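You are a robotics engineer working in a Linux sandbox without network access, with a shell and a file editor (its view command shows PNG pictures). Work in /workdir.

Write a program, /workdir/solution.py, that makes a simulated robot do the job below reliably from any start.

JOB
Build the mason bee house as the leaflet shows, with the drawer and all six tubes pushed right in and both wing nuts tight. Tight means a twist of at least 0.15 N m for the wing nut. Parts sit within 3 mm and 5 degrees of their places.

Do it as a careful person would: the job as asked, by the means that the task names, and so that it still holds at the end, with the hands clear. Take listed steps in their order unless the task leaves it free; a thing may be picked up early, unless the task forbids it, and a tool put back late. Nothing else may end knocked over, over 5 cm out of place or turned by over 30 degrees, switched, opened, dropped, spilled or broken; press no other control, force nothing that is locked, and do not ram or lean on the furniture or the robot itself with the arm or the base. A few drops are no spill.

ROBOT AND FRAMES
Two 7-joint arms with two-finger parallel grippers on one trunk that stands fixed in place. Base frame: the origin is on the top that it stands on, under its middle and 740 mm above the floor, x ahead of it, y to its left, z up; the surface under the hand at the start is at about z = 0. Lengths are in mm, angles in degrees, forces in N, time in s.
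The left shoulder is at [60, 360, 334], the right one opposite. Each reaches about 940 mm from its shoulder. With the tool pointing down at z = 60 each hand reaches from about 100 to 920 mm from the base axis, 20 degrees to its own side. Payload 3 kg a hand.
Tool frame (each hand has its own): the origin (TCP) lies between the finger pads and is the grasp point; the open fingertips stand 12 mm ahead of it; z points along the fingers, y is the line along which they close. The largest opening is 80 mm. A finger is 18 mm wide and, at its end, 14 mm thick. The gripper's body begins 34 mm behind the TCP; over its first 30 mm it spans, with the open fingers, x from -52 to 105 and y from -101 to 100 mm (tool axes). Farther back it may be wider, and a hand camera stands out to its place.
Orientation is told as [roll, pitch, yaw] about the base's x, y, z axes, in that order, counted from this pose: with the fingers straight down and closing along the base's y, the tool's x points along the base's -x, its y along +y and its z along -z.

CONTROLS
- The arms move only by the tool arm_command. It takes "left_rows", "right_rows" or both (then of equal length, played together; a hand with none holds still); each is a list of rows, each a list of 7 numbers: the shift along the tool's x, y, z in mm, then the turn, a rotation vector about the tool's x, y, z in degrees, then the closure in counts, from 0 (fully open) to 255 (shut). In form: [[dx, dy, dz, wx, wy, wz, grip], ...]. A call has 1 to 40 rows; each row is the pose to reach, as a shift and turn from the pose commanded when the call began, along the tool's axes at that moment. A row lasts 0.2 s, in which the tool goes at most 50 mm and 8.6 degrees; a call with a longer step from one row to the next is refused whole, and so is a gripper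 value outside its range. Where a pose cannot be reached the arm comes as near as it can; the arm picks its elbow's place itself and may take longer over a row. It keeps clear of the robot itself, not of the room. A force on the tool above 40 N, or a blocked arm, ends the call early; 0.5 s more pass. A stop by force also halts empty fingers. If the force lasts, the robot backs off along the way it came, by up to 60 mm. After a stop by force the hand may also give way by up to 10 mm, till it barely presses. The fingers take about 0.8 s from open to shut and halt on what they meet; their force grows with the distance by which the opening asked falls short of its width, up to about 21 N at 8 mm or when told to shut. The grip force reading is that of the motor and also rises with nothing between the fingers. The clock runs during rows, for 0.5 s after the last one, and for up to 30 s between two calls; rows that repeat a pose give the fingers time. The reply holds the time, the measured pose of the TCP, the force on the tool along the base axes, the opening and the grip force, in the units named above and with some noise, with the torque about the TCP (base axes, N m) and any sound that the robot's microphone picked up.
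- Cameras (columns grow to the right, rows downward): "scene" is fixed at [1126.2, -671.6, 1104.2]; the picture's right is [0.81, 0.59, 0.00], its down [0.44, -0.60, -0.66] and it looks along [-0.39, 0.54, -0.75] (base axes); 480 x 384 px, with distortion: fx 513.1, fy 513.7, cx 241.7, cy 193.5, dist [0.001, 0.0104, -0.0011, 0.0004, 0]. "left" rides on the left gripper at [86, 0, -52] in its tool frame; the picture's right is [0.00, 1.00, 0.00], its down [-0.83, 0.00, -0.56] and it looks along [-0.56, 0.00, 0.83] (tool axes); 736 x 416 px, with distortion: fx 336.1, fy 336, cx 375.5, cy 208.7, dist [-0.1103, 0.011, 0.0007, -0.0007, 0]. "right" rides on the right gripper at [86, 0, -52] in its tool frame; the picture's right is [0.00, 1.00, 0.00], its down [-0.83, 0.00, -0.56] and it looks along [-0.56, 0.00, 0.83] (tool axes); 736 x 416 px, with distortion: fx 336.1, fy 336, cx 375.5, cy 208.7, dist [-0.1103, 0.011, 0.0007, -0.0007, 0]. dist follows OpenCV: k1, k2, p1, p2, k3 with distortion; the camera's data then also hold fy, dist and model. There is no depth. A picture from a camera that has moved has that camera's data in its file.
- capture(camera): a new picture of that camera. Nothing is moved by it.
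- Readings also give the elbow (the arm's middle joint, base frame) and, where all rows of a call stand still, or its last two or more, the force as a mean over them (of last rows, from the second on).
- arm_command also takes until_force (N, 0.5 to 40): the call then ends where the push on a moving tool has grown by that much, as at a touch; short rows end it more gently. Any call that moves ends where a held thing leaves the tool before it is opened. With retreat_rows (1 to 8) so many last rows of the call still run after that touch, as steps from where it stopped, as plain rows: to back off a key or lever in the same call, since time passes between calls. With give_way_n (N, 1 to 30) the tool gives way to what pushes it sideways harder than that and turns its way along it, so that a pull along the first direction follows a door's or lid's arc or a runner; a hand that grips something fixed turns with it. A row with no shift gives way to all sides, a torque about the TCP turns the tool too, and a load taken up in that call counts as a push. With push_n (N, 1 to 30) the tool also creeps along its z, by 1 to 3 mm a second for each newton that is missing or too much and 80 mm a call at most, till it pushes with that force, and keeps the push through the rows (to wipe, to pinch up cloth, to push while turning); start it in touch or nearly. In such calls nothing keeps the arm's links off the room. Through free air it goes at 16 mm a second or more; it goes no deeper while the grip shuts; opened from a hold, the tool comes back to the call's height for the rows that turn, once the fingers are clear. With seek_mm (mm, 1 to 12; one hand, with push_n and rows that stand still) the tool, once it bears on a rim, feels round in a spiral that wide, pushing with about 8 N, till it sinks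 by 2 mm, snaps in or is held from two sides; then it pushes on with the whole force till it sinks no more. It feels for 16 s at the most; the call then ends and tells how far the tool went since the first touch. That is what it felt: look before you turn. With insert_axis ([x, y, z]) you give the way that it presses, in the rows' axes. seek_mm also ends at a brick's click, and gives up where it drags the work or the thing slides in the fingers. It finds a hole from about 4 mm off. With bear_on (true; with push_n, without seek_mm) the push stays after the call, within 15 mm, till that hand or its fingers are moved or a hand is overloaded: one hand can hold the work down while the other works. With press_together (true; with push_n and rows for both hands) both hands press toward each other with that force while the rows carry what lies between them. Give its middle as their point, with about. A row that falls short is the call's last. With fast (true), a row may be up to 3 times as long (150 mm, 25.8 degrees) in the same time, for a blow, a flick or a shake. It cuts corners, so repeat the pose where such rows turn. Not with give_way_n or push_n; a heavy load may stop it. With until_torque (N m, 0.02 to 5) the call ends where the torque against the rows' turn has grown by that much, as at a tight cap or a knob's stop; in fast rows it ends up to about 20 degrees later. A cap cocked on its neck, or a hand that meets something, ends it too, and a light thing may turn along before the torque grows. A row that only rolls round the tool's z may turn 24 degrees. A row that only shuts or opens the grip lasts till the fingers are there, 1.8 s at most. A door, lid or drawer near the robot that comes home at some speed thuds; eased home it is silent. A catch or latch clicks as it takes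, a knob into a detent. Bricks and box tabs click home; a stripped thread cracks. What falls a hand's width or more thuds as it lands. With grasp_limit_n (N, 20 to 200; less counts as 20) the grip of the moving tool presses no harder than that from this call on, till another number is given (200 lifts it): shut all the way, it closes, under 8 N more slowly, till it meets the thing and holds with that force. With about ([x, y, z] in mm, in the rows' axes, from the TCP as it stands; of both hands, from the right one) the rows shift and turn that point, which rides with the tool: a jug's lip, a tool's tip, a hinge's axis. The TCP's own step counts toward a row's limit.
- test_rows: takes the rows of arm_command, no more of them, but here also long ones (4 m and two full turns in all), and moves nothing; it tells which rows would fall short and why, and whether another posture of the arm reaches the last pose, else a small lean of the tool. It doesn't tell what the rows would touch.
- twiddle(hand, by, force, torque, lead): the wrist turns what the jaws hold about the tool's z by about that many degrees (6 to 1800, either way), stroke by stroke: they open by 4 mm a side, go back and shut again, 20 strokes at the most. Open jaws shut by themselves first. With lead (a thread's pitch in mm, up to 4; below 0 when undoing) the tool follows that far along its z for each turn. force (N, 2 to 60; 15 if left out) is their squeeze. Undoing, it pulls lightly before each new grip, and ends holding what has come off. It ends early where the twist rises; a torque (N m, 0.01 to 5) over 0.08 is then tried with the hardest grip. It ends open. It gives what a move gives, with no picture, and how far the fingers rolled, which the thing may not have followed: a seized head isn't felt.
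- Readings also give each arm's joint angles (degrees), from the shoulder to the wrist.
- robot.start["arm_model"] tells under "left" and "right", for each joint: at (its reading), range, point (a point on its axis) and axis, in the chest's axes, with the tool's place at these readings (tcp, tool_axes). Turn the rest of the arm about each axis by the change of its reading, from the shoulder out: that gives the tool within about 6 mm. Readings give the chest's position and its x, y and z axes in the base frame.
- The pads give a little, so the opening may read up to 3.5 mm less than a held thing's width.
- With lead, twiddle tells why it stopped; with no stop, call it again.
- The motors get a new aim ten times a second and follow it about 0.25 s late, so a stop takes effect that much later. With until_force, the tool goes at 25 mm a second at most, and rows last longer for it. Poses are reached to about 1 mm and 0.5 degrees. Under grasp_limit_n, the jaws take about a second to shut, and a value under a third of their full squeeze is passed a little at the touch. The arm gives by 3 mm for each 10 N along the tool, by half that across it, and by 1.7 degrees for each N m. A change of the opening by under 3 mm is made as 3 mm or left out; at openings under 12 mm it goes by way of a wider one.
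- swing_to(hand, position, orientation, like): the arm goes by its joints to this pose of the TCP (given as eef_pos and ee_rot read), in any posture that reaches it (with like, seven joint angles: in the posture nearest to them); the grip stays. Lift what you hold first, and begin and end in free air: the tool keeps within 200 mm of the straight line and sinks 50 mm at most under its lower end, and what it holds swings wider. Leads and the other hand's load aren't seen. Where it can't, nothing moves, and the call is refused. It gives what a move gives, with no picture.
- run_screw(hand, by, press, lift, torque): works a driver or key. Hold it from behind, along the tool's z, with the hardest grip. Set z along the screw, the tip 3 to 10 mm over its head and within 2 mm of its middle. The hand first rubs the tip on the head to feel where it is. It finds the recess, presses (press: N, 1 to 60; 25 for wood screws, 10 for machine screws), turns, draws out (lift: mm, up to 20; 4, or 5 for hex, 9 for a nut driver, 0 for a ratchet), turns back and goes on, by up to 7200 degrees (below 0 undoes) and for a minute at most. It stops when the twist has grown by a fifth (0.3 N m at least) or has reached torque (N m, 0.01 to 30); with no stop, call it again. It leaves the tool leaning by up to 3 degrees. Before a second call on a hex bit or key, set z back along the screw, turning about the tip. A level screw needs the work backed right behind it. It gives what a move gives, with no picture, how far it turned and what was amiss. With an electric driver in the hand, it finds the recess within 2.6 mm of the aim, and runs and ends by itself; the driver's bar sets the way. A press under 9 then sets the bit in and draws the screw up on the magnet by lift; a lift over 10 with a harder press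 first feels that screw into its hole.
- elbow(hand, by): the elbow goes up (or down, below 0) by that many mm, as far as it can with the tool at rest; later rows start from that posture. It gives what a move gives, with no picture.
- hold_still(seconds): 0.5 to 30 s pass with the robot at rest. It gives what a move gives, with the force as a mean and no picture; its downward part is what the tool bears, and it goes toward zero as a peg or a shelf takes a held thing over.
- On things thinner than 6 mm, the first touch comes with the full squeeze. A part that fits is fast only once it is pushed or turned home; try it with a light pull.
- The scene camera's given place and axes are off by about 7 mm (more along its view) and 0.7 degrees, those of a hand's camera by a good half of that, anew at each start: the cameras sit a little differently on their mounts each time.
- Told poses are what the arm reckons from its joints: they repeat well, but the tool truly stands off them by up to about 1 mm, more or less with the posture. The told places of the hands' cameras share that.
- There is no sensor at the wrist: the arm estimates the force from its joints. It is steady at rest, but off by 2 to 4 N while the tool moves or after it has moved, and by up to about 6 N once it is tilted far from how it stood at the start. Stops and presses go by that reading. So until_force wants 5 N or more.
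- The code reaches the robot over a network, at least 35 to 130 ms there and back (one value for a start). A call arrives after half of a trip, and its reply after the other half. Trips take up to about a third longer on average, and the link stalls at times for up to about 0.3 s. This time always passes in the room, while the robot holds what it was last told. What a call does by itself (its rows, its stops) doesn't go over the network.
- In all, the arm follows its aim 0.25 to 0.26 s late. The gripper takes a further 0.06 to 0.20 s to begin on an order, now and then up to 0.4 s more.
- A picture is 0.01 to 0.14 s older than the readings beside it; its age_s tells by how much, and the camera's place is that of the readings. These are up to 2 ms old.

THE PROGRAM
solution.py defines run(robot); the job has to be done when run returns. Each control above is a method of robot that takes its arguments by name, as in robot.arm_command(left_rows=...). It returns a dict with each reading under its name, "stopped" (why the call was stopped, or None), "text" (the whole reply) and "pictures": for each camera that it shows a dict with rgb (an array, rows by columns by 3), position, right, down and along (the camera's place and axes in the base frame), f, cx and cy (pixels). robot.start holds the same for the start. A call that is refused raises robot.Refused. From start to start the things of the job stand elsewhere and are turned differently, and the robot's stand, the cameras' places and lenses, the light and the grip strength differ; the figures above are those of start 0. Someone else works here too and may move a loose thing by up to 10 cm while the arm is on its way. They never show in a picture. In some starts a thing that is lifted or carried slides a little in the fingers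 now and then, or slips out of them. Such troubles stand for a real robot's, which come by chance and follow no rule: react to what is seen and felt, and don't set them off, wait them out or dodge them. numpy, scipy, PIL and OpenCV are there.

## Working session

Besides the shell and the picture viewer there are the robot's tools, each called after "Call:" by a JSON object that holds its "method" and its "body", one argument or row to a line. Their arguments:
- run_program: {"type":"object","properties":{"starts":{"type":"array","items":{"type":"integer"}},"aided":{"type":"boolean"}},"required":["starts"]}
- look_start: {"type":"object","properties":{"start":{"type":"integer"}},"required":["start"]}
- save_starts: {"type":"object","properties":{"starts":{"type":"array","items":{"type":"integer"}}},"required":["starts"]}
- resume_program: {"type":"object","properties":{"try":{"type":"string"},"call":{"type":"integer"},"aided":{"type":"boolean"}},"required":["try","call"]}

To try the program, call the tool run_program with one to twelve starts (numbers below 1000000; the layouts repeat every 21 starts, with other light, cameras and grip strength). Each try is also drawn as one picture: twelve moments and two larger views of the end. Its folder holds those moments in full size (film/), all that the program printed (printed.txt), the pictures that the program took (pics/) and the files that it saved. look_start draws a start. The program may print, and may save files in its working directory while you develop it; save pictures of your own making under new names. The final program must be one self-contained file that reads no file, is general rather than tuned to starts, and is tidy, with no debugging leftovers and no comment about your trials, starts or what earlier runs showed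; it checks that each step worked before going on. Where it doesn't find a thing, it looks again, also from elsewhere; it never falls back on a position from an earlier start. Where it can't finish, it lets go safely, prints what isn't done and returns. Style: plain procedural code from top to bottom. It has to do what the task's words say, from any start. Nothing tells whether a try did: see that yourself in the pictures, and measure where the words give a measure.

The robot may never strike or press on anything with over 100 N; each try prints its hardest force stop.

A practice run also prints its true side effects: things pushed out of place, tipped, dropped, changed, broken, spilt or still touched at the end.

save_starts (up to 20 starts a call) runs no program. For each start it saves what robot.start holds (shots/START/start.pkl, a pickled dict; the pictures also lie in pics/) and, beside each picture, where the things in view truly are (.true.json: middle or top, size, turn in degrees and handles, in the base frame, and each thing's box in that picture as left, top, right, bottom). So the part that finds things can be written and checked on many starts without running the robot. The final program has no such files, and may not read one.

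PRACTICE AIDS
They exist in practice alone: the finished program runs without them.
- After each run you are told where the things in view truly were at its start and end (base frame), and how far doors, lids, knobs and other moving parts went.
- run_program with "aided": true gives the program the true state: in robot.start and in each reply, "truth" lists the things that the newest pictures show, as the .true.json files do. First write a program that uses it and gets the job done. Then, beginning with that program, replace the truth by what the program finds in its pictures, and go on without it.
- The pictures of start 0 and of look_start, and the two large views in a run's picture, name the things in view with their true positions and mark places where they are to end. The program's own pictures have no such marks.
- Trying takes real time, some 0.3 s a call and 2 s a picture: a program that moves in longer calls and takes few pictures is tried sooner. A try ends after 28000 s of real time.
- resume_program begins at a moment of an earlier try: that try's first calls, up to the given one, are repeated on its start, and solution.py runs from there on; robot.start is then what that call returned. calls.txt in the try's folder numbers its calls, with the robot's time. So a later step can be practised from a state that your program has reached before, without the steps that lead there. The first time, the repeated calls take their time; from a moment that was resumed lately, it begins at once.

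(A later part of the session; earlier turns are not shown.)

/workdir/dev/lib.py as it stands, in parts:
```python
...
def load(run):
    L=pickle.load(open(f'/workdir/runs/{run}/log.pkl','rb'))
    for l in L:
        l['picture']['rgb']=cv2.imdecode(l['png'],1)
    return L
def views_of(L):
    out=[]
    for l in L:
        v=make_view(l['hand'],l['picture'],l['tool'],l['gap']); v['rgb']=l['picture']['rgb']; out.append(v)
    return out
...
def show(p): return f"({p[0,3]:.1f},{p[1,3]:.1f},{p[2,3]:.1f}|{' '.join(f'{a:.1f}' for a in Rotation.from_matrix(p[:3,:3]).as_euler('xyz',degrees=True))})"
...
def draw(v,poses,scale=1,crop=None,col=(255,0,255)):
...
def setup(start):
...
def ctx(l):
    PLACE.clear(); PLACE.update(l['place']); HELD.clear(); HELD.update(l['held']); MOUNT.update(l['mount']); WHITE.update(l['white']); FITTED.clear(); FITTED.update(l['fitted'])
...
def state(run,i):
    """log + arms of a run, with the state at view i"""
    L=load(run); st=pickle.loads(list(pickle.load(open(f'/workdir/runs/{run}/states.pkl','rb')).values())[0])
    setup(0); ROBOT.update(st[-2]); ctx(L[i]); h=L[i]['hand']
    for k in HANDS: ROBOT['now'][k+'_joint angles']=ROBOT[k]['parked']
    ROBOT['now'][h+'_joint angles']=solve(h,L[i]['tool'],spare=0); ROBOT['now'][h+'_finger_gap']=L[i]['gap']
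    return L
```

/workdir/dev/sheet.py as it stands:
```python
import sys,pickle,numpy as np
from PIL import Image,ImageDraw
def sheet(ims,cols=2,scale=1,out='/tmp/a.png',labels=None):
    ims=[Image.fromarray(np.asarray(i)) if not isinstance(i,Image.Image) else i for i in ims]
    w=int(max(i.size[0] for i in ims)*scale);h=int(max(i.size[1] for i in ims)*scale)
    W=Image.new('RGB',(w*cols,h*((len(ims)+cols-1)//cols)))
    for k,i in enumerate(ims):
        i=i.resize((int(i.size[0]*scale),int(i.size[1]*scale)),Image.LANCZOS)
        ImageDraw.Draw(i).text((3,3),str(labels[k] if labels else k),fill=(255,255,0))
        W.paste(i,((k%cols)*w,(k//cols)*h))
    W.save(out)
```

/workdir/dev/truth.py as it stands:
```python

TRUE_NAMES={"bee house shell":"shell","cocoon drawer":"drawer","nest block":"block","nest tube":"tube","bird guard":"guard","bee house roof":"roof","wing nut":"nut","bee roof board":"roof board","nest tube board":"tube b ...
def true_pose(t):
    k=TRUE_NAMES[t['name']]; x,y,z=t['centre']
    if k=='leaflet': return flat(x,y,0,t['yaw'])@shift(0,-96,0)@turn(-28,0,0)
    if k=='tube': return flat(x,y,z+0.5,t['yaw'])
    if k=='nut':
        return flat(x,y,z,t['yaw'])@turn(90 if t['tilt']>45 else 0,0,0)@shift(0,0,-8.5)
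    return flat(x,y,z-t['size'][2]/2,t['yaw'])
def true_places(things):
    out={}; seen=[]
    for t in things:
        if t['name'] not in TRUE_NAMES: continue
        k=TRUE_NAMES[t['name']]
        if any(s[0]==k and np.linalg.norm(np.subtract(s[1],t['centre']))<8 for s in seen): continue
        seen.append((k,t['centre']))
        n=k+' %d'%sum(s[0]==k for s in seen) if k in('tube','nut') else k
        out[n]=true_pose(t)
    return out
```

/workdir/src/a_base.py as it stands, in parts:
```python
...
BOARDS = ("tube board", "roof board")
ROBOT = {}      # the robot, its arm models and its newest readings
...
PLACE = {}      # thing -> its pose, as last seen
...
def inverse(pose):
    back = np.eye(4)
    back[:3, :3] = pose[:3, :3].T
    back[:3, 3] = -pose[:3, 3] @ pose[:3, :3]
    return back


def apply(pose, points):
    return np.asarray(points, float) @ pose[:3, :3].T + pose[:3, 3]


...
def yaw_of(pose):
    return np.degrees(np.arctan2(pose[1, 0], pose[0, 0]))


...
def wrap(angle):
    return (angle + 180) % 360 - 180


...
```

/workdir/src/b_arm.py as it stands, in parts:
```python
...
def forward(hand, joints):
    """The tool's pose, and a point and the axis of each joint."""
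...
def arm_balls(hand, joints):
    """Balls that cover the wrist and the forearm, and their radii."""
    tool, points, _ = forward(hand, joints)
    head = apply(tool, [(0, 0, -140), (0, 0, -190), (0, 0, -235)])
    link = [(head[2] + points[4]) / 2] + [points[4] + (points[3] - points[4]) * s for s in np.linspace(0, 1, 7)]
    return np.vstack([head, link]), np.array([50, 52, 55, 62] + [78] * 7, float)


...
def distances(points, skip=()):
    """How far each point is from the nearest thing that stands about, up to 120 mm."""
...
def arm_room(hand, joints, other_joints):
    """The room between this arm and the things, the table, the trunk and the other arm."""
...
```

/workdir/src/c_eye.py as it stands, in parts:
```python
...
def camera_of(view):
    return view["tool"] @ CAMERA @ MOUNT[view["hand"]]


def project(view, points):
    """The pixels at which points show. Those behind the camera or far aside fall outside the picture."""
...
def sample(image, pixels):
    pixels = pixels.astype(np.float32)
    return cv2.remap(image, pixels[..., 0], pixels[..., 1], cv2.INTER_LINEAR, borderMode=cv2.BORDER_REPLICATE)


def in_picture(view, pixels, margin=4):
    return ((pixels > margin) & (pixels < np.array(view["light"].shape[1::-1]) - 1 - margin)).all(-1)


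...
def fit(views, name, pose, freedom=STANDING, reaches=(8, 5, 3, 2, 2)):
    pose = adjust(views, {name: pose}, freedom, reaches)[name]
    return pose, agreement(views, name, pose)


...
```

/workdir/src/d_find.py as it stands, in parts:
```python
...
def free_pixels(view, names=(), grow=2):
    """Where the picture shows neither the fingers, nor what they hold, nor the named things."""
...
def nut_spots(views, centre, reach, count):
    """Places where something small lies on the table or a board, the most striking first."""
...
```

View /workdir/runs/042_start140/film.png

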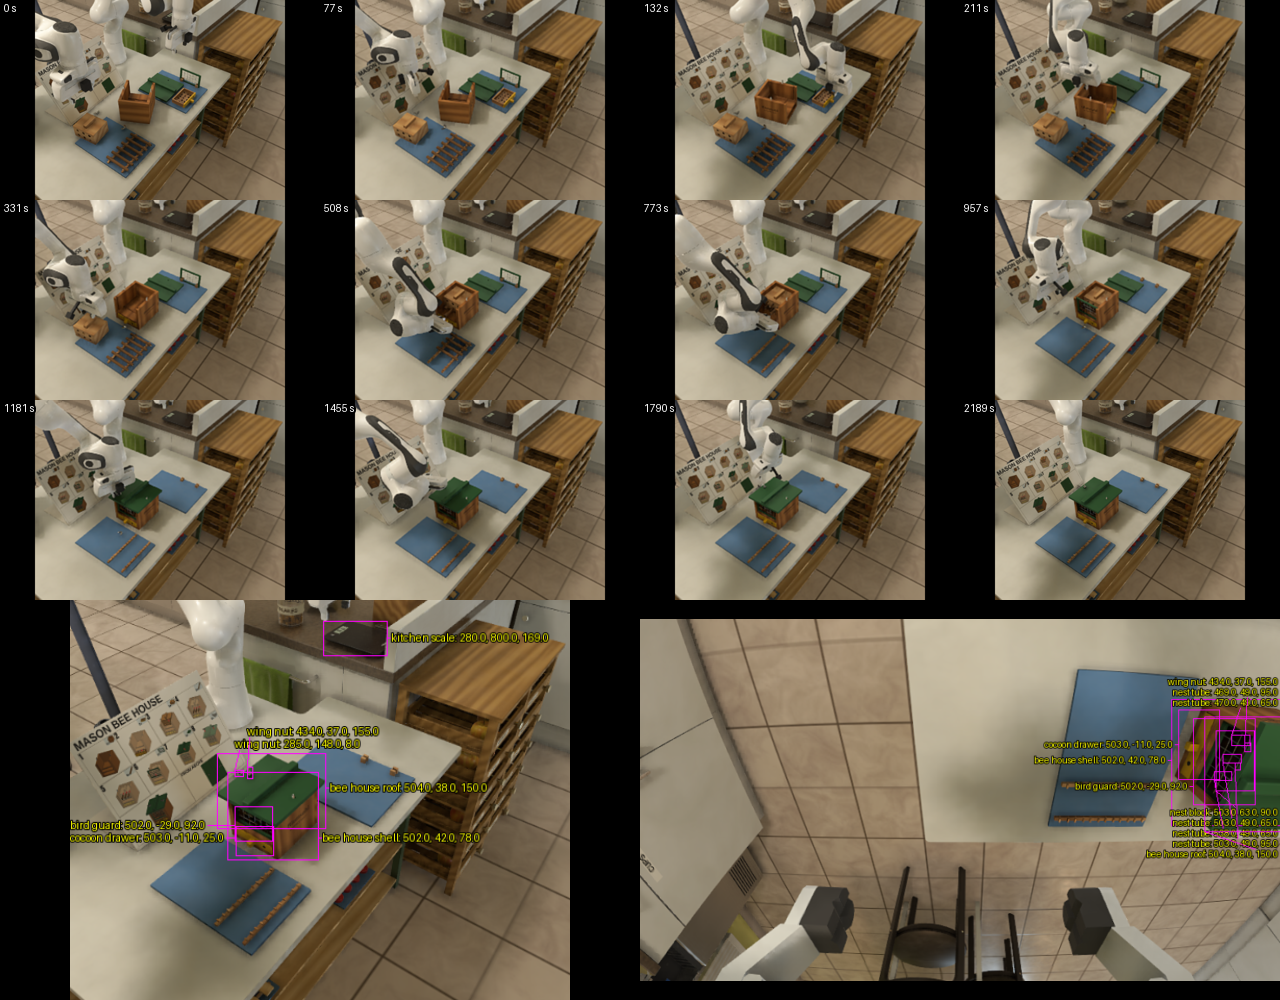

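```bash
cd /workdir && awk '/MARK nut 1/{f=1} f' runs/042_start140/full.txt | grep -v "   roll" | cut -c1-150 | head -n 60; grep -n "^c600\|^c624\|^c599\|^c598" runs/042_start140/moves.txt | cut -c1-500; grep "MARK guard" -A12 runs/042_start139/full.txt | cut -c1-140
```

```text
MARK nut 1 call=913 t=1405.8
  v120-121 nut 2 r25 (529.2,-107.4,14.9|90.0 0.0 -21.2) 0.34 0.47
find_again(nut 2) -> True c923
  v122-122 nut 2 r7 (529.2,-107.4,14.9|90.0 0.0 -22.0) 0.40 0.54
  v122 nut 2 (-0.0,0.0,-0.0|0.0 -0.8 -0.0) 0.54
  STOP c937 right [524.8, -118.7, 20.3] F[-0.6, 0.0, 0.7]  the force on the tool changed by 
  STOP c941 right [410.7, -37.2, 254.2] F[0.2, -1.6, -1.4]  the held thing left the tool; the
travel(right) -> False c941
put_back right nut 2 c941
DROPPED nut 2 (409.4,-36.6,0.0|0.0 0.0 -153.7) 942
stand_up(nut 2) -> False c942
  v123-124 nut 2 r25 NONE [409. -37.   0.]
  v140-141 nut 2 r14 (285.4,147.6,0.0|0.0 0.0 172.6) 0.47 0.83
find_again(nut 2) -> True c1016
plan_place nut 2 (285.4,147.6,0.0|0.0 0.0 172.6) -> None 1s
arrange(nut 2) -> False c1016
  v154-155 nut 2 r14 (285.2,147.4,0.0|0.0 0.0 172.9) 0.45 0.77
find_again(nut 2) -> True c1070
plan_place nut 2 (285.2,147.4,0.0|0.0 0.0 172.9) -> None 1s
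arrange(nut 2) -> False c1070
  v168-169 nut 2 r14 (285.4,147.6,0.0|0.0 0.0 173.0) 0.47 0.79
find_again(nut 2) -> True c1124
plan_place nut 2 (285.4,147.6,0.0|0.0 0.0 173.0) -> (413.8,301.3,8.0|0.0 0.0 172.9) left lift 45 63s
  v170-170 nut 2 r7 (285.4,147.4,0.0|0.0 0.0 172.8) 0.36 0.77
  v170 nut 2 (-0.0,0.2,0.0|0.0 0.0 -0.2) 0.77
take(left,nut 2) -> False c1142
move(nut 2,left) -> False c1142
  v183-184 nut 2 r14 (285.1,147.5,0.0|0.0 0.0 172.4) 0.41 0.70
find_again(nut 2) -> True c1196
plan_place nut 2 (285.1,147.5,0.0|0.0 0.0 172.4) -> None 1s
arrange(nut 2) -> False c1196
  v197-198 nut 2 r14 (285.2,147.4,0.0|0.0 0.0 172.5) 0.45 0.79
find_again(nut 2) -> True c1249
plan_place nut 2 (285.2,147.4,0.0|0.0 0.0 172.5) -> None 1s
arrange(nut 2) -> False c1249
  v211-212 nut 2 r14 (285.0,147.6,0.0|0.0 0.0 172.5) 0.43 0.73
find_again(nut 2) -> True c1302
plan_place nut 2 (285.0,147.6,0.0|0.0 0.0 172.5) -> None 1s
arrange(nut 2) -> False c1302
  v225-226 nut 2 r14 (285.3,147.4,0.0|0.0 0.0 172.7) 0.46 0.80
find_again(nut 2) -> True c1355
plan_place nut 2 (285.3,147.4,0.0|0.0 0.0 172.7) -> None 0s
arrange(nut 2) -> False c1355
  v239-240 nut 2 r14 (285.3,147.5,0.0|0.0 0.0 172.5) 0.46 0.79
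find_again(nut 2) -> True c1408
plan_place nut 2 (285.3,147.5,0.0|0.0 0.0 172.5) -> None 0s
arrange(nut 2) -> False c1408
326:c598 arm_c r True [329.7, -78.0, 41.3] [0.1, 0.1, 177.4] q[52, 16, -4, 156, 6, 8, -136] F[-0.2, 0.2, 1.0] g42.0  []
327:c600 arm_c r False [330.8, -78.6, 25.9] [-0.3, -0.2, 177.4] q[51, 19, -3, 155, 11, 6, -140] F[-0.9, 0.7, 0.3] g42.0  ['the right forearm leant on something, up to 13 N', 'stopped in row 7 (right hand): the arm was blocked; the commanded pose is now the measured one']
342:c624 arm_c r False [330.4, -79.1, 19.0] [0.2, -0.3, 148.7] q[48, 20, -1, 155, 6, 5, -107] F[-1.3, -0.2, 0.7] g42.0  ['the right forearm leant on something, up to 18 N', 'stopped in row 8 (right hand): the arm was blocked; the commanded pose is now the measured one']
MARK guard call=630 t=869.1
plan_place nut 1 (423.1,-99.8,14.9|90.0 0.0 160.1) -> (424.8,-125.2,14.9|90.0 0.0 -169.9) right lift 7 2s
  v93-93 nut 1 r7 (421.5,-99.7,14.9|90.0 0.0 160.8) 0.33 0.51
  v93 nut 1 (1.5,0.0,-0.4|0.0 0.6 0.0) 0.51
  STOP c644 right [424.0, -93.2, 20.1] F[-0.2, 0.1, 1.7]  the force on the tool changed by 
  v94-94 nut 1 r7 (427.6,-124.9,14.9|90.0 0.0 -136.5) 0.45 0.65
  v94 nut 1 (-2.8,0.0,-0.2|0.0 33.4 0.0) 0.65
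move(nut 1,right) -> True c652
plan_place nut 1 (427.6,-124.9,14.9|90.0 0.0 -136.5) -> (424.8,-125.2,14.9|90.0 0.0 -166.5) right lift 7 2s
  v95-95 nut 1 r7 (427.3,-124.7,14.9|90.0 0.0 -137.1) 0.26 0.56
  v95 nut 1 (0.1,0.0,0.4|0.0 -0.6 -0.0) 0.56
  STOP c664 right [421.8, -119.3, 20.0] F[0.2, 0.0, 2.2]  the force on the tool changed by 
  v96-96 nut 1 r7 (426.3,-124.0,14.9|90.0 0.0 -159.5) 0.42 0.58
```

```bash
cd /workdir && cat > dev/o_lean.py <<'EOF'
exec(open('/workdir/dev/lib.py').read())
L=state('042_start140',89)
for n,p in PLACE.items(): print(n,show(p))
for q in ([51,19,-3,155,11,6,-140],[48,20,-1,155,6,5,-107]):
    q=np.array(q,float); tool,pts,ax=forward('right',q); balls,r=arm_balls('right',q)
    print(show(tool)); print(np.round(pts))
    for b,rr in zip(balls,r):
        ds={n:distances(b[None],[m for m in PLACE if m!=n])[0] for n in PLACE}
        n=min(ds,key=ds.get); print(np.round(b),rr,n,round(ds[n]-rr))
    print(arm_room('right',q,ROBOT['left']['parked']))
print(ROBOT['right']['range'])
EOF
python dev/o_lean.py; grep -n "leant" runs/0[34]*/moves.txt | sed 's/F\[.*g[0-9.]* //' | cut -c1-230
```

```text
roof (484.0,285.2,8.4|0.0 0.0 89.9)
leaflet (281.2,-6.4,-2.6|-26.6 -2.7 90.4)
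tube board (544.9,-174.9,-0.5|0.0 -0.1 89.9)
roof board (545.8,310.1,-0.4|0.0 0.1 89.9)
rack (544.9,-174.9,-0.5|0.0 -0.1 89.9)
stand (596.2,410.2,7.8|0.0 0.0 0.4)
nut 2 (523.8,-75.2,14.9|90.0 0.0 -73.3)
drawer (504.2,-9.4,11.9|-0.0 -0.0 -0.0)
shell (504.2,43.1,0.2|-0.0 -0.0 -0.0)
block (504.5,63.0,47.9|-0.0 -0.0 -0.4)
tube 1 (470.4,48.2,65.2|-0.0 -0.0 -0.4)
tube 2 (504.4,48.0,65.2|-0.0 -0.0 -0.4)
tube 3 (538.4,47.7,65.2|-0.0 -0.0 -0.4)
tube 4 (470.4,48.2,95.2|-0.0 -0.0 -0.4)
tube 5 (504.4,48.0,95.2|-0.0 -0.0 -0.4)
tube 6 (538.4,47.7,95.2|-0.0 -0.0 -0.4)
guard (504.2,-28.5,47.9|-0.0 -0.0 -0.0)
nut 1 (337.3,-80.9,6.9|90.0 0.0 -107.3)
(333.3,-81.4,25.9|-179.8 0.1 -2.8)
[[  60. -360.  334.]
 [  60. -360.  334.]
 [ 125. -280.  633.]
 [ 177. -222.  606.]
 [ 263. -135.  233.]
 [ 263. -135.  233.]
 [ 333.  -82.  126.]]
[333. -82. 166.] 50.0 shell 59
[333. -82. 216.] 52.0 roof 68
[333. -82. 261.] 55.0 roof 65
[ 298. -109.  247.] 62.0 roof 58
[ 263. -135.  233.] 78.0 leaflet 13
[ 249. -150.  295.] 78.0 leaflet 28
[ 235. -164.  357.] 78.0 roof 42
[ 220. -179.  419.] 78.0 roof 42
[ 206. -193.  482.] 78.0 roof 42
[ 191. -208.  544.] 78.0 roof 42
[ 177. -222.  606.] 78.0 roof 42
13.253053632511865
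(331.5,-81.6,20.4|-179.9 0.2 -31.9)
[[  60. -360.  334.]
 [  60. -360.  334.]
 [ 132. -280.  631.]
 [ 185. -223.  603.]
 [ 266. -140.  227.]
 [ 266. -140.  227.]
 [ 332.  -82.  120.]]
[332. -82. 160.] 50.0 shell 59
[332. -82. 210.] 52.0 roof 68
[332. -82. 255.] 55.0 roof 65
[ 299. -111.  241.] 62.0 roof 58
[ 266. -140.  227.] 78.0 leaflet 13
[ 252. -154.  290.] 78.0 leaflet 29
[ 239. -168.  352.] 78.0 roof 42
[ 225. -182.  415.] 78.0 roof 42
[ 212. -195.  478.] 78.0 roof 42
[ 199. -209.  540.] 78.0 roof 42
[ 185. -223.  603.] 78.0 roof 42
12.891422665264031
[[-164.  164.]
 [ -99.   99.]
 [-164.  164.]
 [   6.  174.]
 [-164.  164.]
 [ -33.  179.]
 [-209.  119.]]
runs/037_start31/moves.txt:14:c191 swing l True [416.4, 21.7, 534.2] [0.6, 0.2, -90.8] q[42, -12, 2, 102, 0, 89, -47] [43, -12, 0, 102, 0, 90, -46] ['the right forearm leant on something, up to 8 N']
runs/037_start31/moves.txt:15:c192 swing l True [468.2, -26.4, 400.4] [-0.2, -0.2, -89.8] q[41, 0, 3, 108, 0, 72, -46] [43, 0, 0, 108, 0, 72, -46] ['the right forearm leant on something, up to 7 N']
runs/038_start46/moves.txt:189:c362 arm_c r False [492.2, -66.6, 95.1] [178.9, 78.3, 93.0] q[-5, 46, 14, 124, 91, 91, 10] outside); the commanded pose is now the measured one']
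runs/038_start46/moves.txt:190:c365 arm_c r False [494.0, -65.2, 98.8] [175.8, 77.3, 89.6] q[-5, 47, 15, 123, 91, 92, 10] outside); the commanded pose is now the measured one']
runs/038_start46/moves.txt:191:c366 arm_c r False [495.9, -63.6, 102.2] [173.3, 76.4, 86.6] q[-6, 47, 15, 123, 92, 92, 9] outside); the commanded pose is now the measured one']
runs/038_start46/moves.txt:192:c367 arm_c r True [496.3, -75.5, 101.6] [173.3, 76.4, 86.6] q[-6, 47, 14, 124, 91, 93, 9]  ['the right wrist leant on something, up to 9 N', 'hardest press of base, trunk or arm so far: 42 N']
runs/038_start46/moves.txt:193:c370 arm_c r False [495.8, -73.9, 102.1] [173.0, 75.8, 85.9] q[-6, 47, 15, 124, 91, 93, 9] outside); the commanded pose is now the measured one']
runs/038_start46/moves.txt:194:c373 arm_c r False [498.0, -72.0, 105.4] [171.8, 74.8, 84.3] q[-7, 47, 15, 123, 92, 94, 8] outside); the commanded pose is now the measured one']
runs/038_start46/moves.txt:195:c374 arm_c r False [500.8, -70.4, 106.8] [168.4, 74.1, 80.2] q[-7, 47, 15, 123, 92, 94, 7] outside); the commanded pose is now the measured one']
runs/038_start46/moves.txt:196:c375 arm_c r False [500.3, -75.0, 107.3] [168.0, 74.1, 79.8] q[-7, 47, 15, 123, 92, 94, 7]  ['the right wrist leant on something, up to 24 N', 'hardest press of base, trunk or arm so far: 42 N', 'sto
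runs/038_start46/moves.txt:197:c378 arm_c r False [501.4, -75.2, 107.8] [168.7, 74.0, 80.4] q[-7, 47, 15, 123, 92, 94, 7] outside); the commanded pose is now the measured one']
runs/038_start46/moves.txt:198:c381 arm_c r False [502.2, -74.9, 107.8] [167.7, 73.9, 79.2] q[-7, 47, 15, 123, 92, 94, 7] outside); the commanded pose is now the measured one']
runs/038_start46/moves.txt:199:c382 arm_c r False [504.0, -75.0, 108.0] [167.1, 73.8, 78.2] q[-8, 47, 15, 123, 92, 94, 7] outside); the commanded pose is now the measured one']
runs/038_start46/moves.txt:200:c383 arm_c r False [503.4, -77.6, 108.7] [167.0, 73.7, 78.1] q[-8, 47, 15, 123, 92, 95, 7]  ['the right wrist leant on something, up to 19 N', 'hardest press of base, trunk or arm so far: 42 N', 'sto
runs/038_start46/moves.txt:201:c386 arm_c r False [503.9, -77.0, 109.1] [166.1, 73.5, 77.1] q[-8, 47, 15, 123, 92, 95, 6] outside); the commanded pose is now the measured one']
runs/038_start46/moves.txt:202:c389 arm_c r False [504.9, -77.0, 109.4] [165.8, 73.4, 76.5] q[-8, 47, 15, 123, 92, 95, 6] outside); the commanded pose is now the measured one']
runs/038_start46/moves.txt:203:c390 arm_c r False [506.8, -77.2, 110.0] [165.1, 73.2, 75.4] q[-8, 47, 15, 123, 93, 95, 6] outside); the commanded pose is now the measured one']
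runs/038_start46/moves.txt:204:c391 arm_c r False [506.5, -83.3, 110.1] [165.1, 73.2, 75.4] q[-8, 47, 15, 124, 92, 95, 6]  ['the right wrist leant on something, up to 13 N', 'hardest press of base, trunk or arm so far: 42 N', 'sto
runs/038_start46/moves.txt:205:c394 arm_c r False [507.5, -83.5, 110.4] [165.3, 73.1, 75.4] q[-8, 47, 15, 123, 92, 95, 6] outside); the commanded pose is now the measured one']
runs/038_start46/moves.txt:206:c397 arm_c r False [509.2, -83.3, 110.4] [164.9, 73.1, 74.6] q[-9, 47, 15, 123, 92, 95, 6] outside); the commanded pose is now the measured one']
runs/038_start46/moves.txt:207:c398 arm_c r False [509.8, -82.0, 111.0] [165.1, 72.9, 74.5] q[-9, 47, 15, 123, 93, 95, 6] outside); the commanded pose is now the measured one']
runs/038_start46/moves.txt:208:c399 arm_c r False [509.4, -85.2, 111.1] [165.0, 72.9, 74.4] q[-9, 47, 15, 124, 92, 95, 6]  ['the right wrist leant on something, up to 12 N', 'hardest press of base, trunk or arm so far: 42 N', 'sto
runs/038_start46/moves.txt:209:c402 arm_c r False [510.7, -84.9, 110.7] [164.6, 73.0, 73.7] q[-9, 47, 15, 124, 93, 95, 6] outside); the commanded pose is now the measured one']
runs/038_start46/moves.txt:210:c405 arm_c r False [512.0, -85.0, 111.2] [163.1, 72.7, 71.8] q[-9, 47, 16, 124, 93, 95, 5] outside); the commanded pose is now the measured one']
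runs/038_start46/moves.txt:211:c406 arm_c r False [512.8, -84.8, 111.3] [162.6, 72.6, 71.0] q[-9, 47, 16, 124, 93, 95, 5] outside); the commanded pose is now the measured one']
runs/038_start46/moves.txt:212:c407 arm_c r False [513.1, -88.1, 111.1] [162.4, 72.7, 70.8] q[-9, 47, 15, 124, 93, 95, 5]  ['the right wrist leant on something, up to 19 N', 'hardest press of base, trunk or arm so far: 46 N', 'sto
runs/038_start46/moves.txt:213:c411 arm_c r True [400.7, -450.1, 420.1] [0.0, 0.1, 0.0] q[-16, -38, 1, 141, 0, 77, -15]  ['the right wrist leant on something, up to 9 N', 'hardest press of base, trunk or arm so far: 46 N']
runs/042_start140/moves.txt:327:c600 arm_c r False [330.8, -78.6, 25.9] [-0.3, -0.2, 177.4] q[51, 19, -3, 155, 11, 6, -140]  ['the right forearm leant on something, up to 13 N', 'stopped in row 7 (right hand): the arm was blocked;
runs/042_start140/moves.txt:342:c624 arm_c r False [330.4, -79.1, 19.0] [0.2, -0.3, 148.7] q[48, 20, -1, 155, 6, 5, -107]  ['the right forearm leant on something, up to 18 N', 'stopped in row 8 (right hand): the arm was blocked; t
```

View /workdir/runs/042_start140/film/07_957s.png

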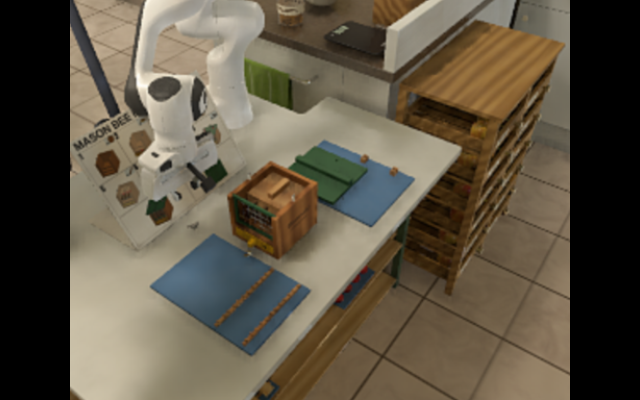

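```bash
cd /workdir && cat > dev/o_bulge.py <<'EOF'
exec(open('/workdir/dev/lib.py').read())
import re,os
def bulge(h,q):
    tool,p,a=forward(h,q); up=(p[3]-p[4])/np.linalg.norm(p[3]-p[4])
    return np.array([p[4]+a[5]*o+up*s for o,s in ((75,0),(60,70),(35,140))])
for d in sorted(glob.glob('/workdir/runs/042_start*')):
    S=[pickle.loads(v) for v in pickle.load(open(d+'/states.pkl','rb')).values()]
    setup(0); ROBOT.update(S[0][-2]); res=[]
    for l in open(d+'/moves.txt'):
        m=re.match(r'c(\d+) \S+ ([lr]) \S+ .*? q(\[.*?\])',l); c=int(m.group(1)); h='left' if m.group(2)=='l' else 'right'; q=np.array(eval(m.group(3)),float)
        s=[s for s in S if s[-1]>=c][:1] or S[-1:]
        PLACE.clear(); PLACE.update(s[0][4]); b=bulge(h,q)
        r=min(distances(b).min(),b[:,2].min())-55
        balls,radii=arm_balls(h,q); r0=(np.minimum(distances(balls),balls[:,2])-radii).min()
        res.append((round(r),round(r0),c,h[0]))
    print(d[-3:],sorted(res)[:7])
EOF
python dev/o_bulge.py
cat > dev/o_sp.py <<'EOF'
exec(open('/workdir/dev/lib.py').read())
L=state('042_start135',112); V=views_of(L[112:115])
ims=[]
for v in V:
    m=free_pixels(v,[n for n in PLACE if n not in BOARDS],3); im=v['rgb'].copy(); im[m==0]=im[m==0]*0.6+(60,0,0); ims.append(im)
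ims.append(views_of(L[110:111])[0]['rgb'])
cv2.imwrite('/tmp/a.png',np.vstack([np.hstack(ims[:2]),np.hstack(ims[2:])])[...,::-1])
print(show(PLACE['tube board']),show(PLACE['shell']),nut_spots(V,(483,-182),(170,170),6))
EOF
python dev/o_sp.py
```

```text
135 [(19, 4, 928, 'r'), (20, 5, 927, 'r'), (23, 5, 926, 'r'), (30, 17, 920, 'r'), (30, 17, 924, 'r'), (33, 19, 922, 'r'), (35, 28, 929, 'r')]
136 [(32, 13, 512, 'r'), (32, 13, 513, 'r'), (41, 19, 511, 'r'), (44, 18, 776, 'r'), (44, 28, 777, 'r'), (44, 28, 778, 'r'), (47, 42, 516, 'r')]
137 [(59, 6, 621, 'r'), (59, 6, 622, 'r'), (65, 2, 623, 'r'), (65, 2, 995, 'l'), (65, 10, 868, 'r'), (65, 10, 869, 'r'), (65, 13, 625, 'r')]
138 [(35, 14, 622, 'r'), (40, 10, 625, 'r'), (40, 10, 626, 'r'), (40, 11, 621, 'r'), (46, 22, 620, 'r'), (57, 24, 623, 'r'), (57, 28, 624, 'r')]
139 [(39, 31, 750, 'r'), (39, 31, 751, 'r'), (40, 25, 730, 'r'), (40, 25, 731, 'r'), (41, -5, 707, 'r'), (42, -11, 706, 'r'), (42, 10, 710, 'r')]
140 [(-9, 13, 624, 'r'), (-5, 13, 600, 'r'), (-5, 18, 622, 'r'), (-4, 18, 594, 'r'), (-4, 18, 596, 'r'), (-4, 18, 598, 'r'), (-4, 18, 618, 'r')]
141 [(11, -1, 536, 'l'), (11, -1, 537, 'l'), (11, -1, 538, 'l'), (16, 5, 541, 'l'), (16, 5, 542, 'l'), (25, 19, 614, 'r'), (25, 19, 615, 'r')]
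143 [(48, 16, 677, 'r'), (49, 10, 909, 'r'), (49, 10, 910, 'r'), (49, 17, 678, 'r'), (53, 22, 676, 'r'), (56, 20, 908, 'r'), (58, 40, 673, 'r')]
(544.8,-274.8,0.1|-0.0 -0.1 89.8) (484.6,-54.7,-0.4|-0.0 0.0 14.3) [array([ 578., -172.,    8.]), array([ 653. , -169.5,    0. ]), array([ 580.5, -199.5,    8. ]), array([ 383. , -174.5,    0. ]), array([ 580.5, -239.5,    8. ]), array([ 383. , -199.5,    0. ])]
```

View /tmp/a.png

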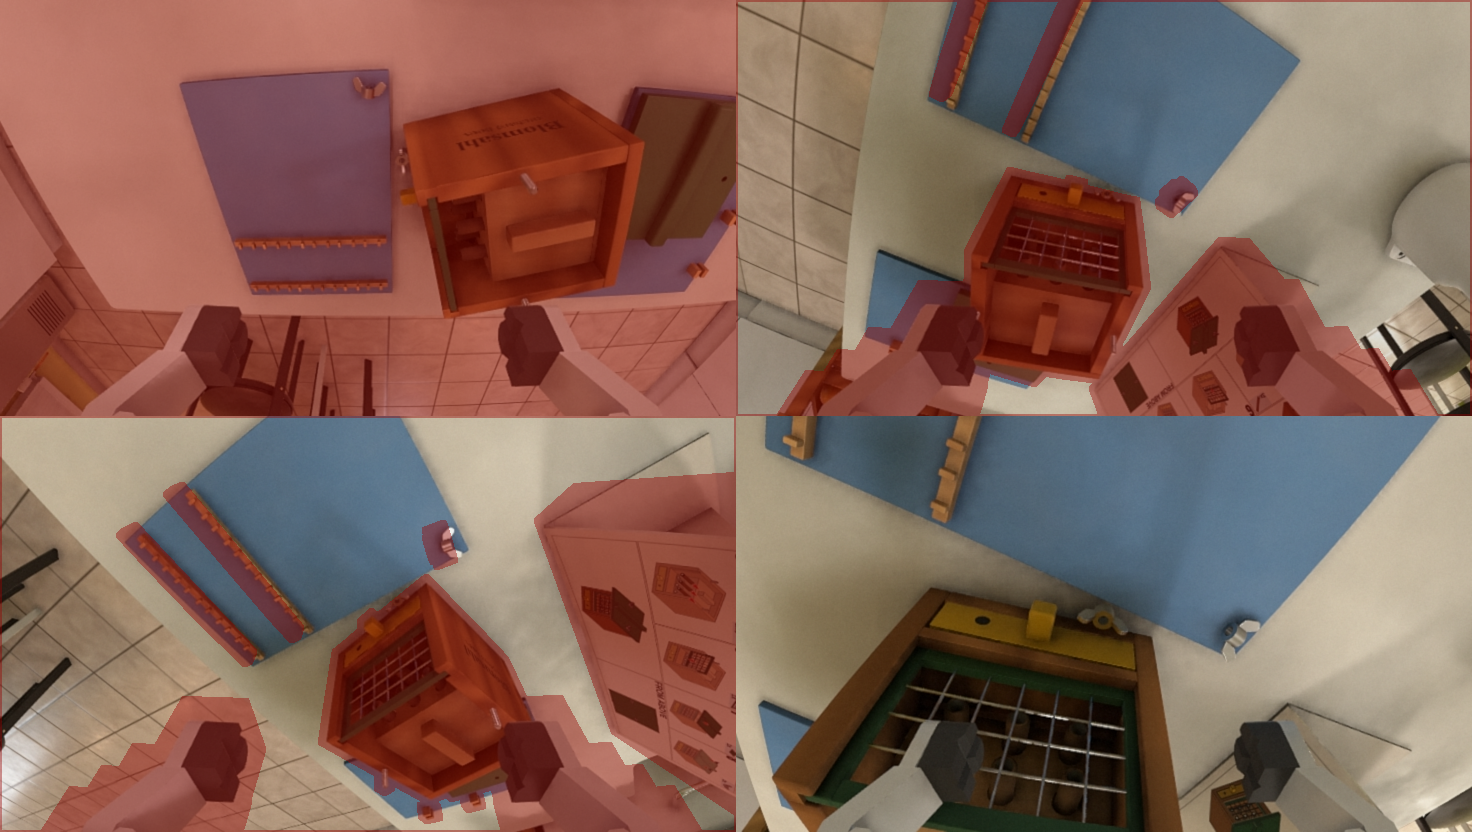

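```bash
cd /workdir && sed -n 1,75p src/c_eye.py && cat > dev/o_rails.py <<'EOF'
exec(open('/workdir/dev/lib.py').read())
ims=[]
for s in (135,136,137,138,139,140,141,143):
    L=load(f'042_start{s}'); S=[pickle.loads(v) for v in pickle.load(open(f'/workdir/runs/042_start{s}/states.pkl','rb')).values()][0]
    B=S[4]['tube board']; loc=np.array([(inverse(B)@p)[:3,3] for p in S[9]]); yaws=[wrap(2*yaw_of(inverse(B)@p))/2 for p in S[9]]
    print(s,np.round(loc[:,0]),np.round(loc[:,1],1),np.round(yaws,1))
    best=None
    for l in L:
        if 'guard' not in l['fitted'] and 'tube 6' not in l['fitted']: continue
        ctx(l); v=views_of([l])[0]; px=project(v,apply(B,[(x,y,12) for x in (-90,90) for y in (-135,-40)]))
        if in_picture(v,px).all():
            d=np.linalg.norm(camera_of(v)[:3,3]-apply(B,(0,-88,0)))
            if best is None or d<best[0]: best=d,v,l
    if best:
        ctx(best[2]); g=np.stack(np.meshgrid(np.arange(-110,110,.5),np.arange(-160,-20,.5),[12.],indexing='ij'),-1)[:,:,0]
        im=sample(best[1]['rgb'],project(best[1],apply(B,g))).astype(np.uint8).copy()
        for y in (-126,-50): im[::6,int((y+160)*2)]=(255,0,255)
        ims.append(im)
cv2.imwrite('/tmp/a.png',np.hstack(ims)[...,::-1])
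EOF
python dev/o_rails.py
```

```text
# ---------------------------------------------------------------- pictures and edge fitting

CAMERA = shift(86, 0, -52)
CAMERA[:3, :3] = np.array([[0, 1, 0], [-0.8265, 0, -0.5629], [-0.5629, 0, 0.8265]]).T


def look(hand):
    """A picture of the hand's camera, with all that is needed to measure in it."""
    order("hold_still", seconds=0.5)
    picture = ROBOT["robot"].capture(camera=hand)["pictures"][hand]
    return make_view(hand, picture, tool_of(hand), gap_of(hand))


def make_view(hand, picture, tool, gap):
    light = cv2.GaussianBlur(np.sqrt(picture["rgb"].astype(np.float32) + 10), (0, 0), 0.8)
    tint = 2 * np.log(light[..., [0, 2]] / light[..., [1]])
    return {"hand": hand, "tool": tool, "gap": gap, "light": light, "tint": tint, "fields": {},
            "focus": np.array([picture["f"], picture["fy"]]), "centre": np.array([picture["cx"], picture["cy"]]),
            "dist": np.array(picture["dist"])}


def edge_field(view, blur):
    """The direction of the picture's edges, as twice their angle, with even faint ones at full strength."""
    if blur not in view["fields"]:
        a, b = (cv2.Sobel(np.log(view["light"]), cv2.CV_32F, *axis) / 2 for axis in ((1, 0), (0, 1)))
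        size = np.sqrt((a * a + b * b).sum(2)) + 1e-6
        doubled = np.dstack([(b * b - a * a).sum(2), -2 * (a * b).sum(2)])
        view["fields"][blur] = cv2.GaussianBlur(doubled * (np.minimum(size / 0.1, 1) / size ** 2)[..., None], (0, 0), blur)
    return view["fields"][blur]


def camera_of(view):
    return view["tool"] @ CAMERA @ MOUNT[view["hand"]]


def project(view, points):
    """The pixels at which points show. Those behind the camera or far aside fall outside the picture."""
    local = apply(inverse(camera_of(view)), points)
    x, y = np.moveaxis(local[..., :2] / np.maximum(local[..., 2:], 1e-3), -1, 0)
    k1, k2, p1, p2, k3 = view["dist"]
    r = np.minimum(x * x + y * y, 3)
    scale = 1 + r * (k1 + r * (k2 + r * k3))
    bent = [x * scale + 2 * p1 * x * y + p2 * (r + 2 * x * x), y * scale + p1 * (r + 2 * y * y) + 2 * p2 * x * y]
    return np.clip(np.stack(bent, -1) * view["focus"] + view["centre"], -1e4, 1e4)


def sample(image, pixels):
    pixels = pixels.astype(np.float32)
    return cv2.remap(image, pixels[..., 0], pixels[..., 1], cv2.INTER_LINEAR, borderMode=cv2.BORDER_REPLICATE)


def in_picture(view, pixels, margin=4):
    return ((pixels > margin) & (pixels < np.array(view["light"].shape[1::-1]) - 1 - margin)).all(-1)


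def hidden(points, eye, boxes, grow):
    """Which points the boxes hide from the eye."""
    way = eye - points
    way[np.abs(way) < 1e-9] = 1e-9
    a = (boxes[:, :, 0] - grow - points[:, None]) / way[:, None]
    b = (boxes[:, :, 1] + grow - points[:, None]) / way[:, None]
    enter, leave = np.minimum(a, b).max(2), np.maximum(a, b).min(2)
    return ((enter < leave) & (leave > 0) & (enter < 1)).any(1)


def own_edges(model, eye):
    """The edge points and directions that a shape shows to an eye, in the shape's frame."""
    points, ways = [model["points"]], [model["ways"]]
    for middle, axis, radius, half, bores in model["rods"]:
        along, sight = np.eye(3)[axis], eye - middle
        out = sight - along * sight[axis]
        near = min(radius / np.linalg.norm(out), 1)
        out /= np.linalg.norm(out)
135 [-80. -48. -16.  16.  48.  80.] [-87.3 -87.3 -87.5 -87.2 -87.  -86.7] [0.1 0.2 0.1 0.2 0.2 0.1]
136 [-81. -49. -17.  16.  48.  80.] [-87.2 -87.5 -87.7 -87.5 -87.3 -87.2] [ 0.1  0.1 -0.   0.   0.1 -0. ]
137 [-80. -48. -16.  16.  48.  80.] [-86.8 -87.3 -86.7 -86.8 -86.9 -86.7] [-0.1 -0.2 -0.2 -0.1 -0.1 -0.2]
138 [-80. -48. -16.  16.  48.  80.] [-87.4 -87.1 -87.6 -87.2 -87.7 -87.4] [ 0.   0.1 -0.   0.1  0.1  0.1]
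139 [-80. -48. -16.  16.  48.  80.] [-87.2 -87.4 -87.5 -87.5 -87.2 -87. ] [ 0.   0.1 -0.1 -0.2  0.   0.3]
140 [-80. -48. -16.  16.  48.  80.] [-87.  -87.2 -87.  -86.8 -86.9 -86.9] [ 0.1 -0.   0.1  0.3  0.2  0.1]
141 [-80. -48. -16.  16.  48.  80.] [-87.6 -87.5 -87.6 -87.3 -87.4 -87.4] [ 0.1 -0.1  0.1  0.   0.1  0. ]
143 [-80. -48. -16.  16.  48.  80.] [-87.2 -87.3 -87.  -87.4 -87.2 -87.2] [ 0.  -0.1 -0.1  0.1  0.   0. ]
```

View /tmp/a.png

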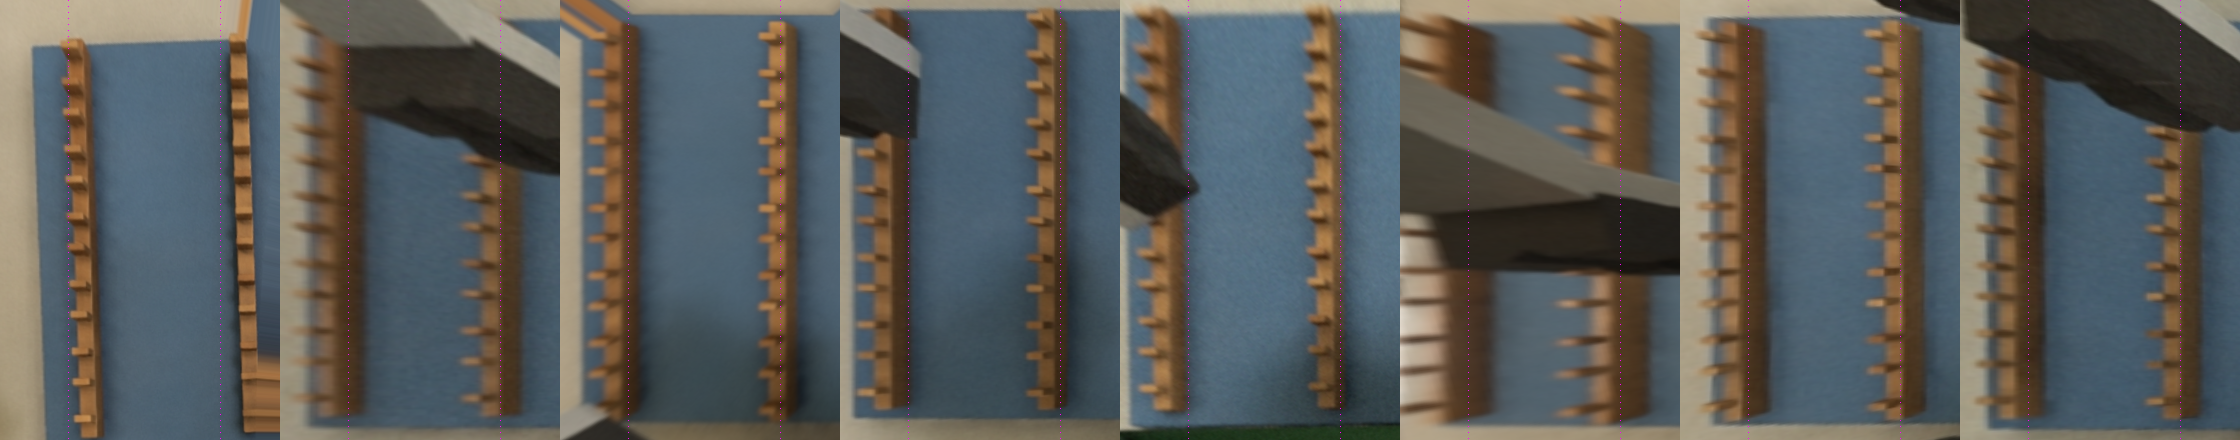

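```bash
cd /workdir && grep -A9 "^c694 \|^c696 " runs/042_start135/moves.txt | head -n 12 | sed 's/q\[[^]]*\]//' | cut -c1-220; cat > dev/o_b.py <<'EOF'
exec(open('/workdir/dev/lib.py').read())
L=load('042_start135')
ims=[]
for i in (107,109,110,111):
    ctx(L[i]); v=views_of([L[i]])[0]; ims.append(draw(v,{'tube board':PLACE['tube board']}))
    p,s=fit([v],'tube board',PLACE['tube board']); print(i,show(p),s)
cv2.imwrite('/tmp/a.png',np.vstack([np.hstack(ims[:2]),np.hstack(ims[2:])])[...,::-1])
EOF
python dev/o_b.py; sed -n 75,242p src/c_eye.py | grep -n "^def \|^[A-Z]" -A1
```

```text
c694 arm_c r True [484.3, -184.0, 51.5] [-0.2, -21.9, 112.8]  F[1.5, -0.6, 1.0] g42.0  []
c696 arm_c r True [484.5, -184.1, 51.6] [0.3, -21.8, 113.1]  F[1.3, -0.6, 0.8] g42.0  []
c698 arm_c r True [484.5, -184.0, 51.5] [0.3, -22.3, 113.1]  F[1.7, -0.8, 0.6] g42.0  []
c700 arm_c r True [484.6, -184.9, 26.5] [-0.2, -21.8, 112.9]  F[1.5, -1.2, 0.5] g42.0  []
c701 arm_c r False [485.1, -185.1, 22.7] [-0.1, -21.8, 112.9]  F[1.2, -0.8, 0.4] g42.0  ["stopped in row 8 (right hand): the force on the tool changed by as much as was asked; the commanded pose now lies on the row's lin
c702 arm_c r True [484.7, -184.9, 23.4] [-0.2, -22.2, 112.8]  F[0.6, -1.0, 2.8] g0.0  []
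c703 arm_c r True [484.5, -184.4, 22.7] [-0.2, -22.2, 113.3]  F[-0.1, -0.6, 1.0] g41.9  []
c704 arm_c r True [484.0, -184.6, 78.7] [0.0, -22.0, 112.7]  F[-0.2, -0.7, -0.5] g41.9  []
c705 arm_c r True [484.1, -184.6, 78.7] [0.0, -22.0, 112.7]  F[-0.1, -0.7, -0.8] g79.8  []
c706 arm_c r True [484.0, -184.2, 134.2] [0.1, 0.2, 120.1]  F[1.3, -0.8, -0.5] g79.8  []
c709 arm_c r True [484.1, -184.4, 179.5] [0.1, 0.1, 120.1]  F[0.9, 0.7, -0.4] g79.8  []
107 (545.2,-275.9,0.1|-0.0 -0.1 89.6) 0.96153843
109 (545.5,-276.2,0.1|-0.0 -0.1 89.7) 1.0
110 (546.5,-269.2,0.1|-0.0 -0.1 91.7) 0.65789473
111 (534.9,-269.6,-0.2|0.0 -0.2 91.6) 0.8953513
24:def shown_edges(view, name, pose):
25-    """The edge points and directions of a thing at a pose that neither the fingers nor other things hide.
--
48:def match_edges(view, name, pose, reach):
49-    """For each shown edge point: how far off the picture's edge lies, how strong it is, and that offset's slope."""
--
73:def leverage(points, slope, pose):
74-    """How shifts and turns of a frame, along its own axes, move edge points across the picture."""
--
78:def adjust(views, poses, freedom, reaches, cameras=(), pads=False):
79-    """Moves things, and the named hands' cameras on their mounts, till their edges meet those in the pictures.
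--
117:def agreement(views, name, pose):
118-    """The share of a thing's shown edge points that lie on an edge of the pictures; 0 if hardly any show."""
--
125:STANDING = (10, 10, 0.3, 0.1, 0.1, 10)
126:LOOSE = (10, 10, 5, 5, 5, 10)
127:FREEDOM = {"shell": STANDING, "tube board": STANDING, "roof board": STANDING, "leaflet": (10, 10, 10, 1, 5, 5)}
128-
--
130:def fit(views, name, pose, freedom=STANDING, reaches=(8, 5, 3, 2, 2)):
131-    pose = adjust(views, {name: pose}, freedom, reaches)[name]
--
135:def alignment(view, points, ways, offsets, blur):
136-    """How well some edges run along those of the picture, for each of some shifts."""
--
145:def sweep(view, name, pose, count=4):
146-    """The poses, up to 24 mm and 8 degrees from a given one, at which a standing thing best suits a picture."""
--
164:def view_pose(turned, target, distance):
165-    """The tool's pose, turned like the one given, that has the target a little above the middle of its picture."""
```

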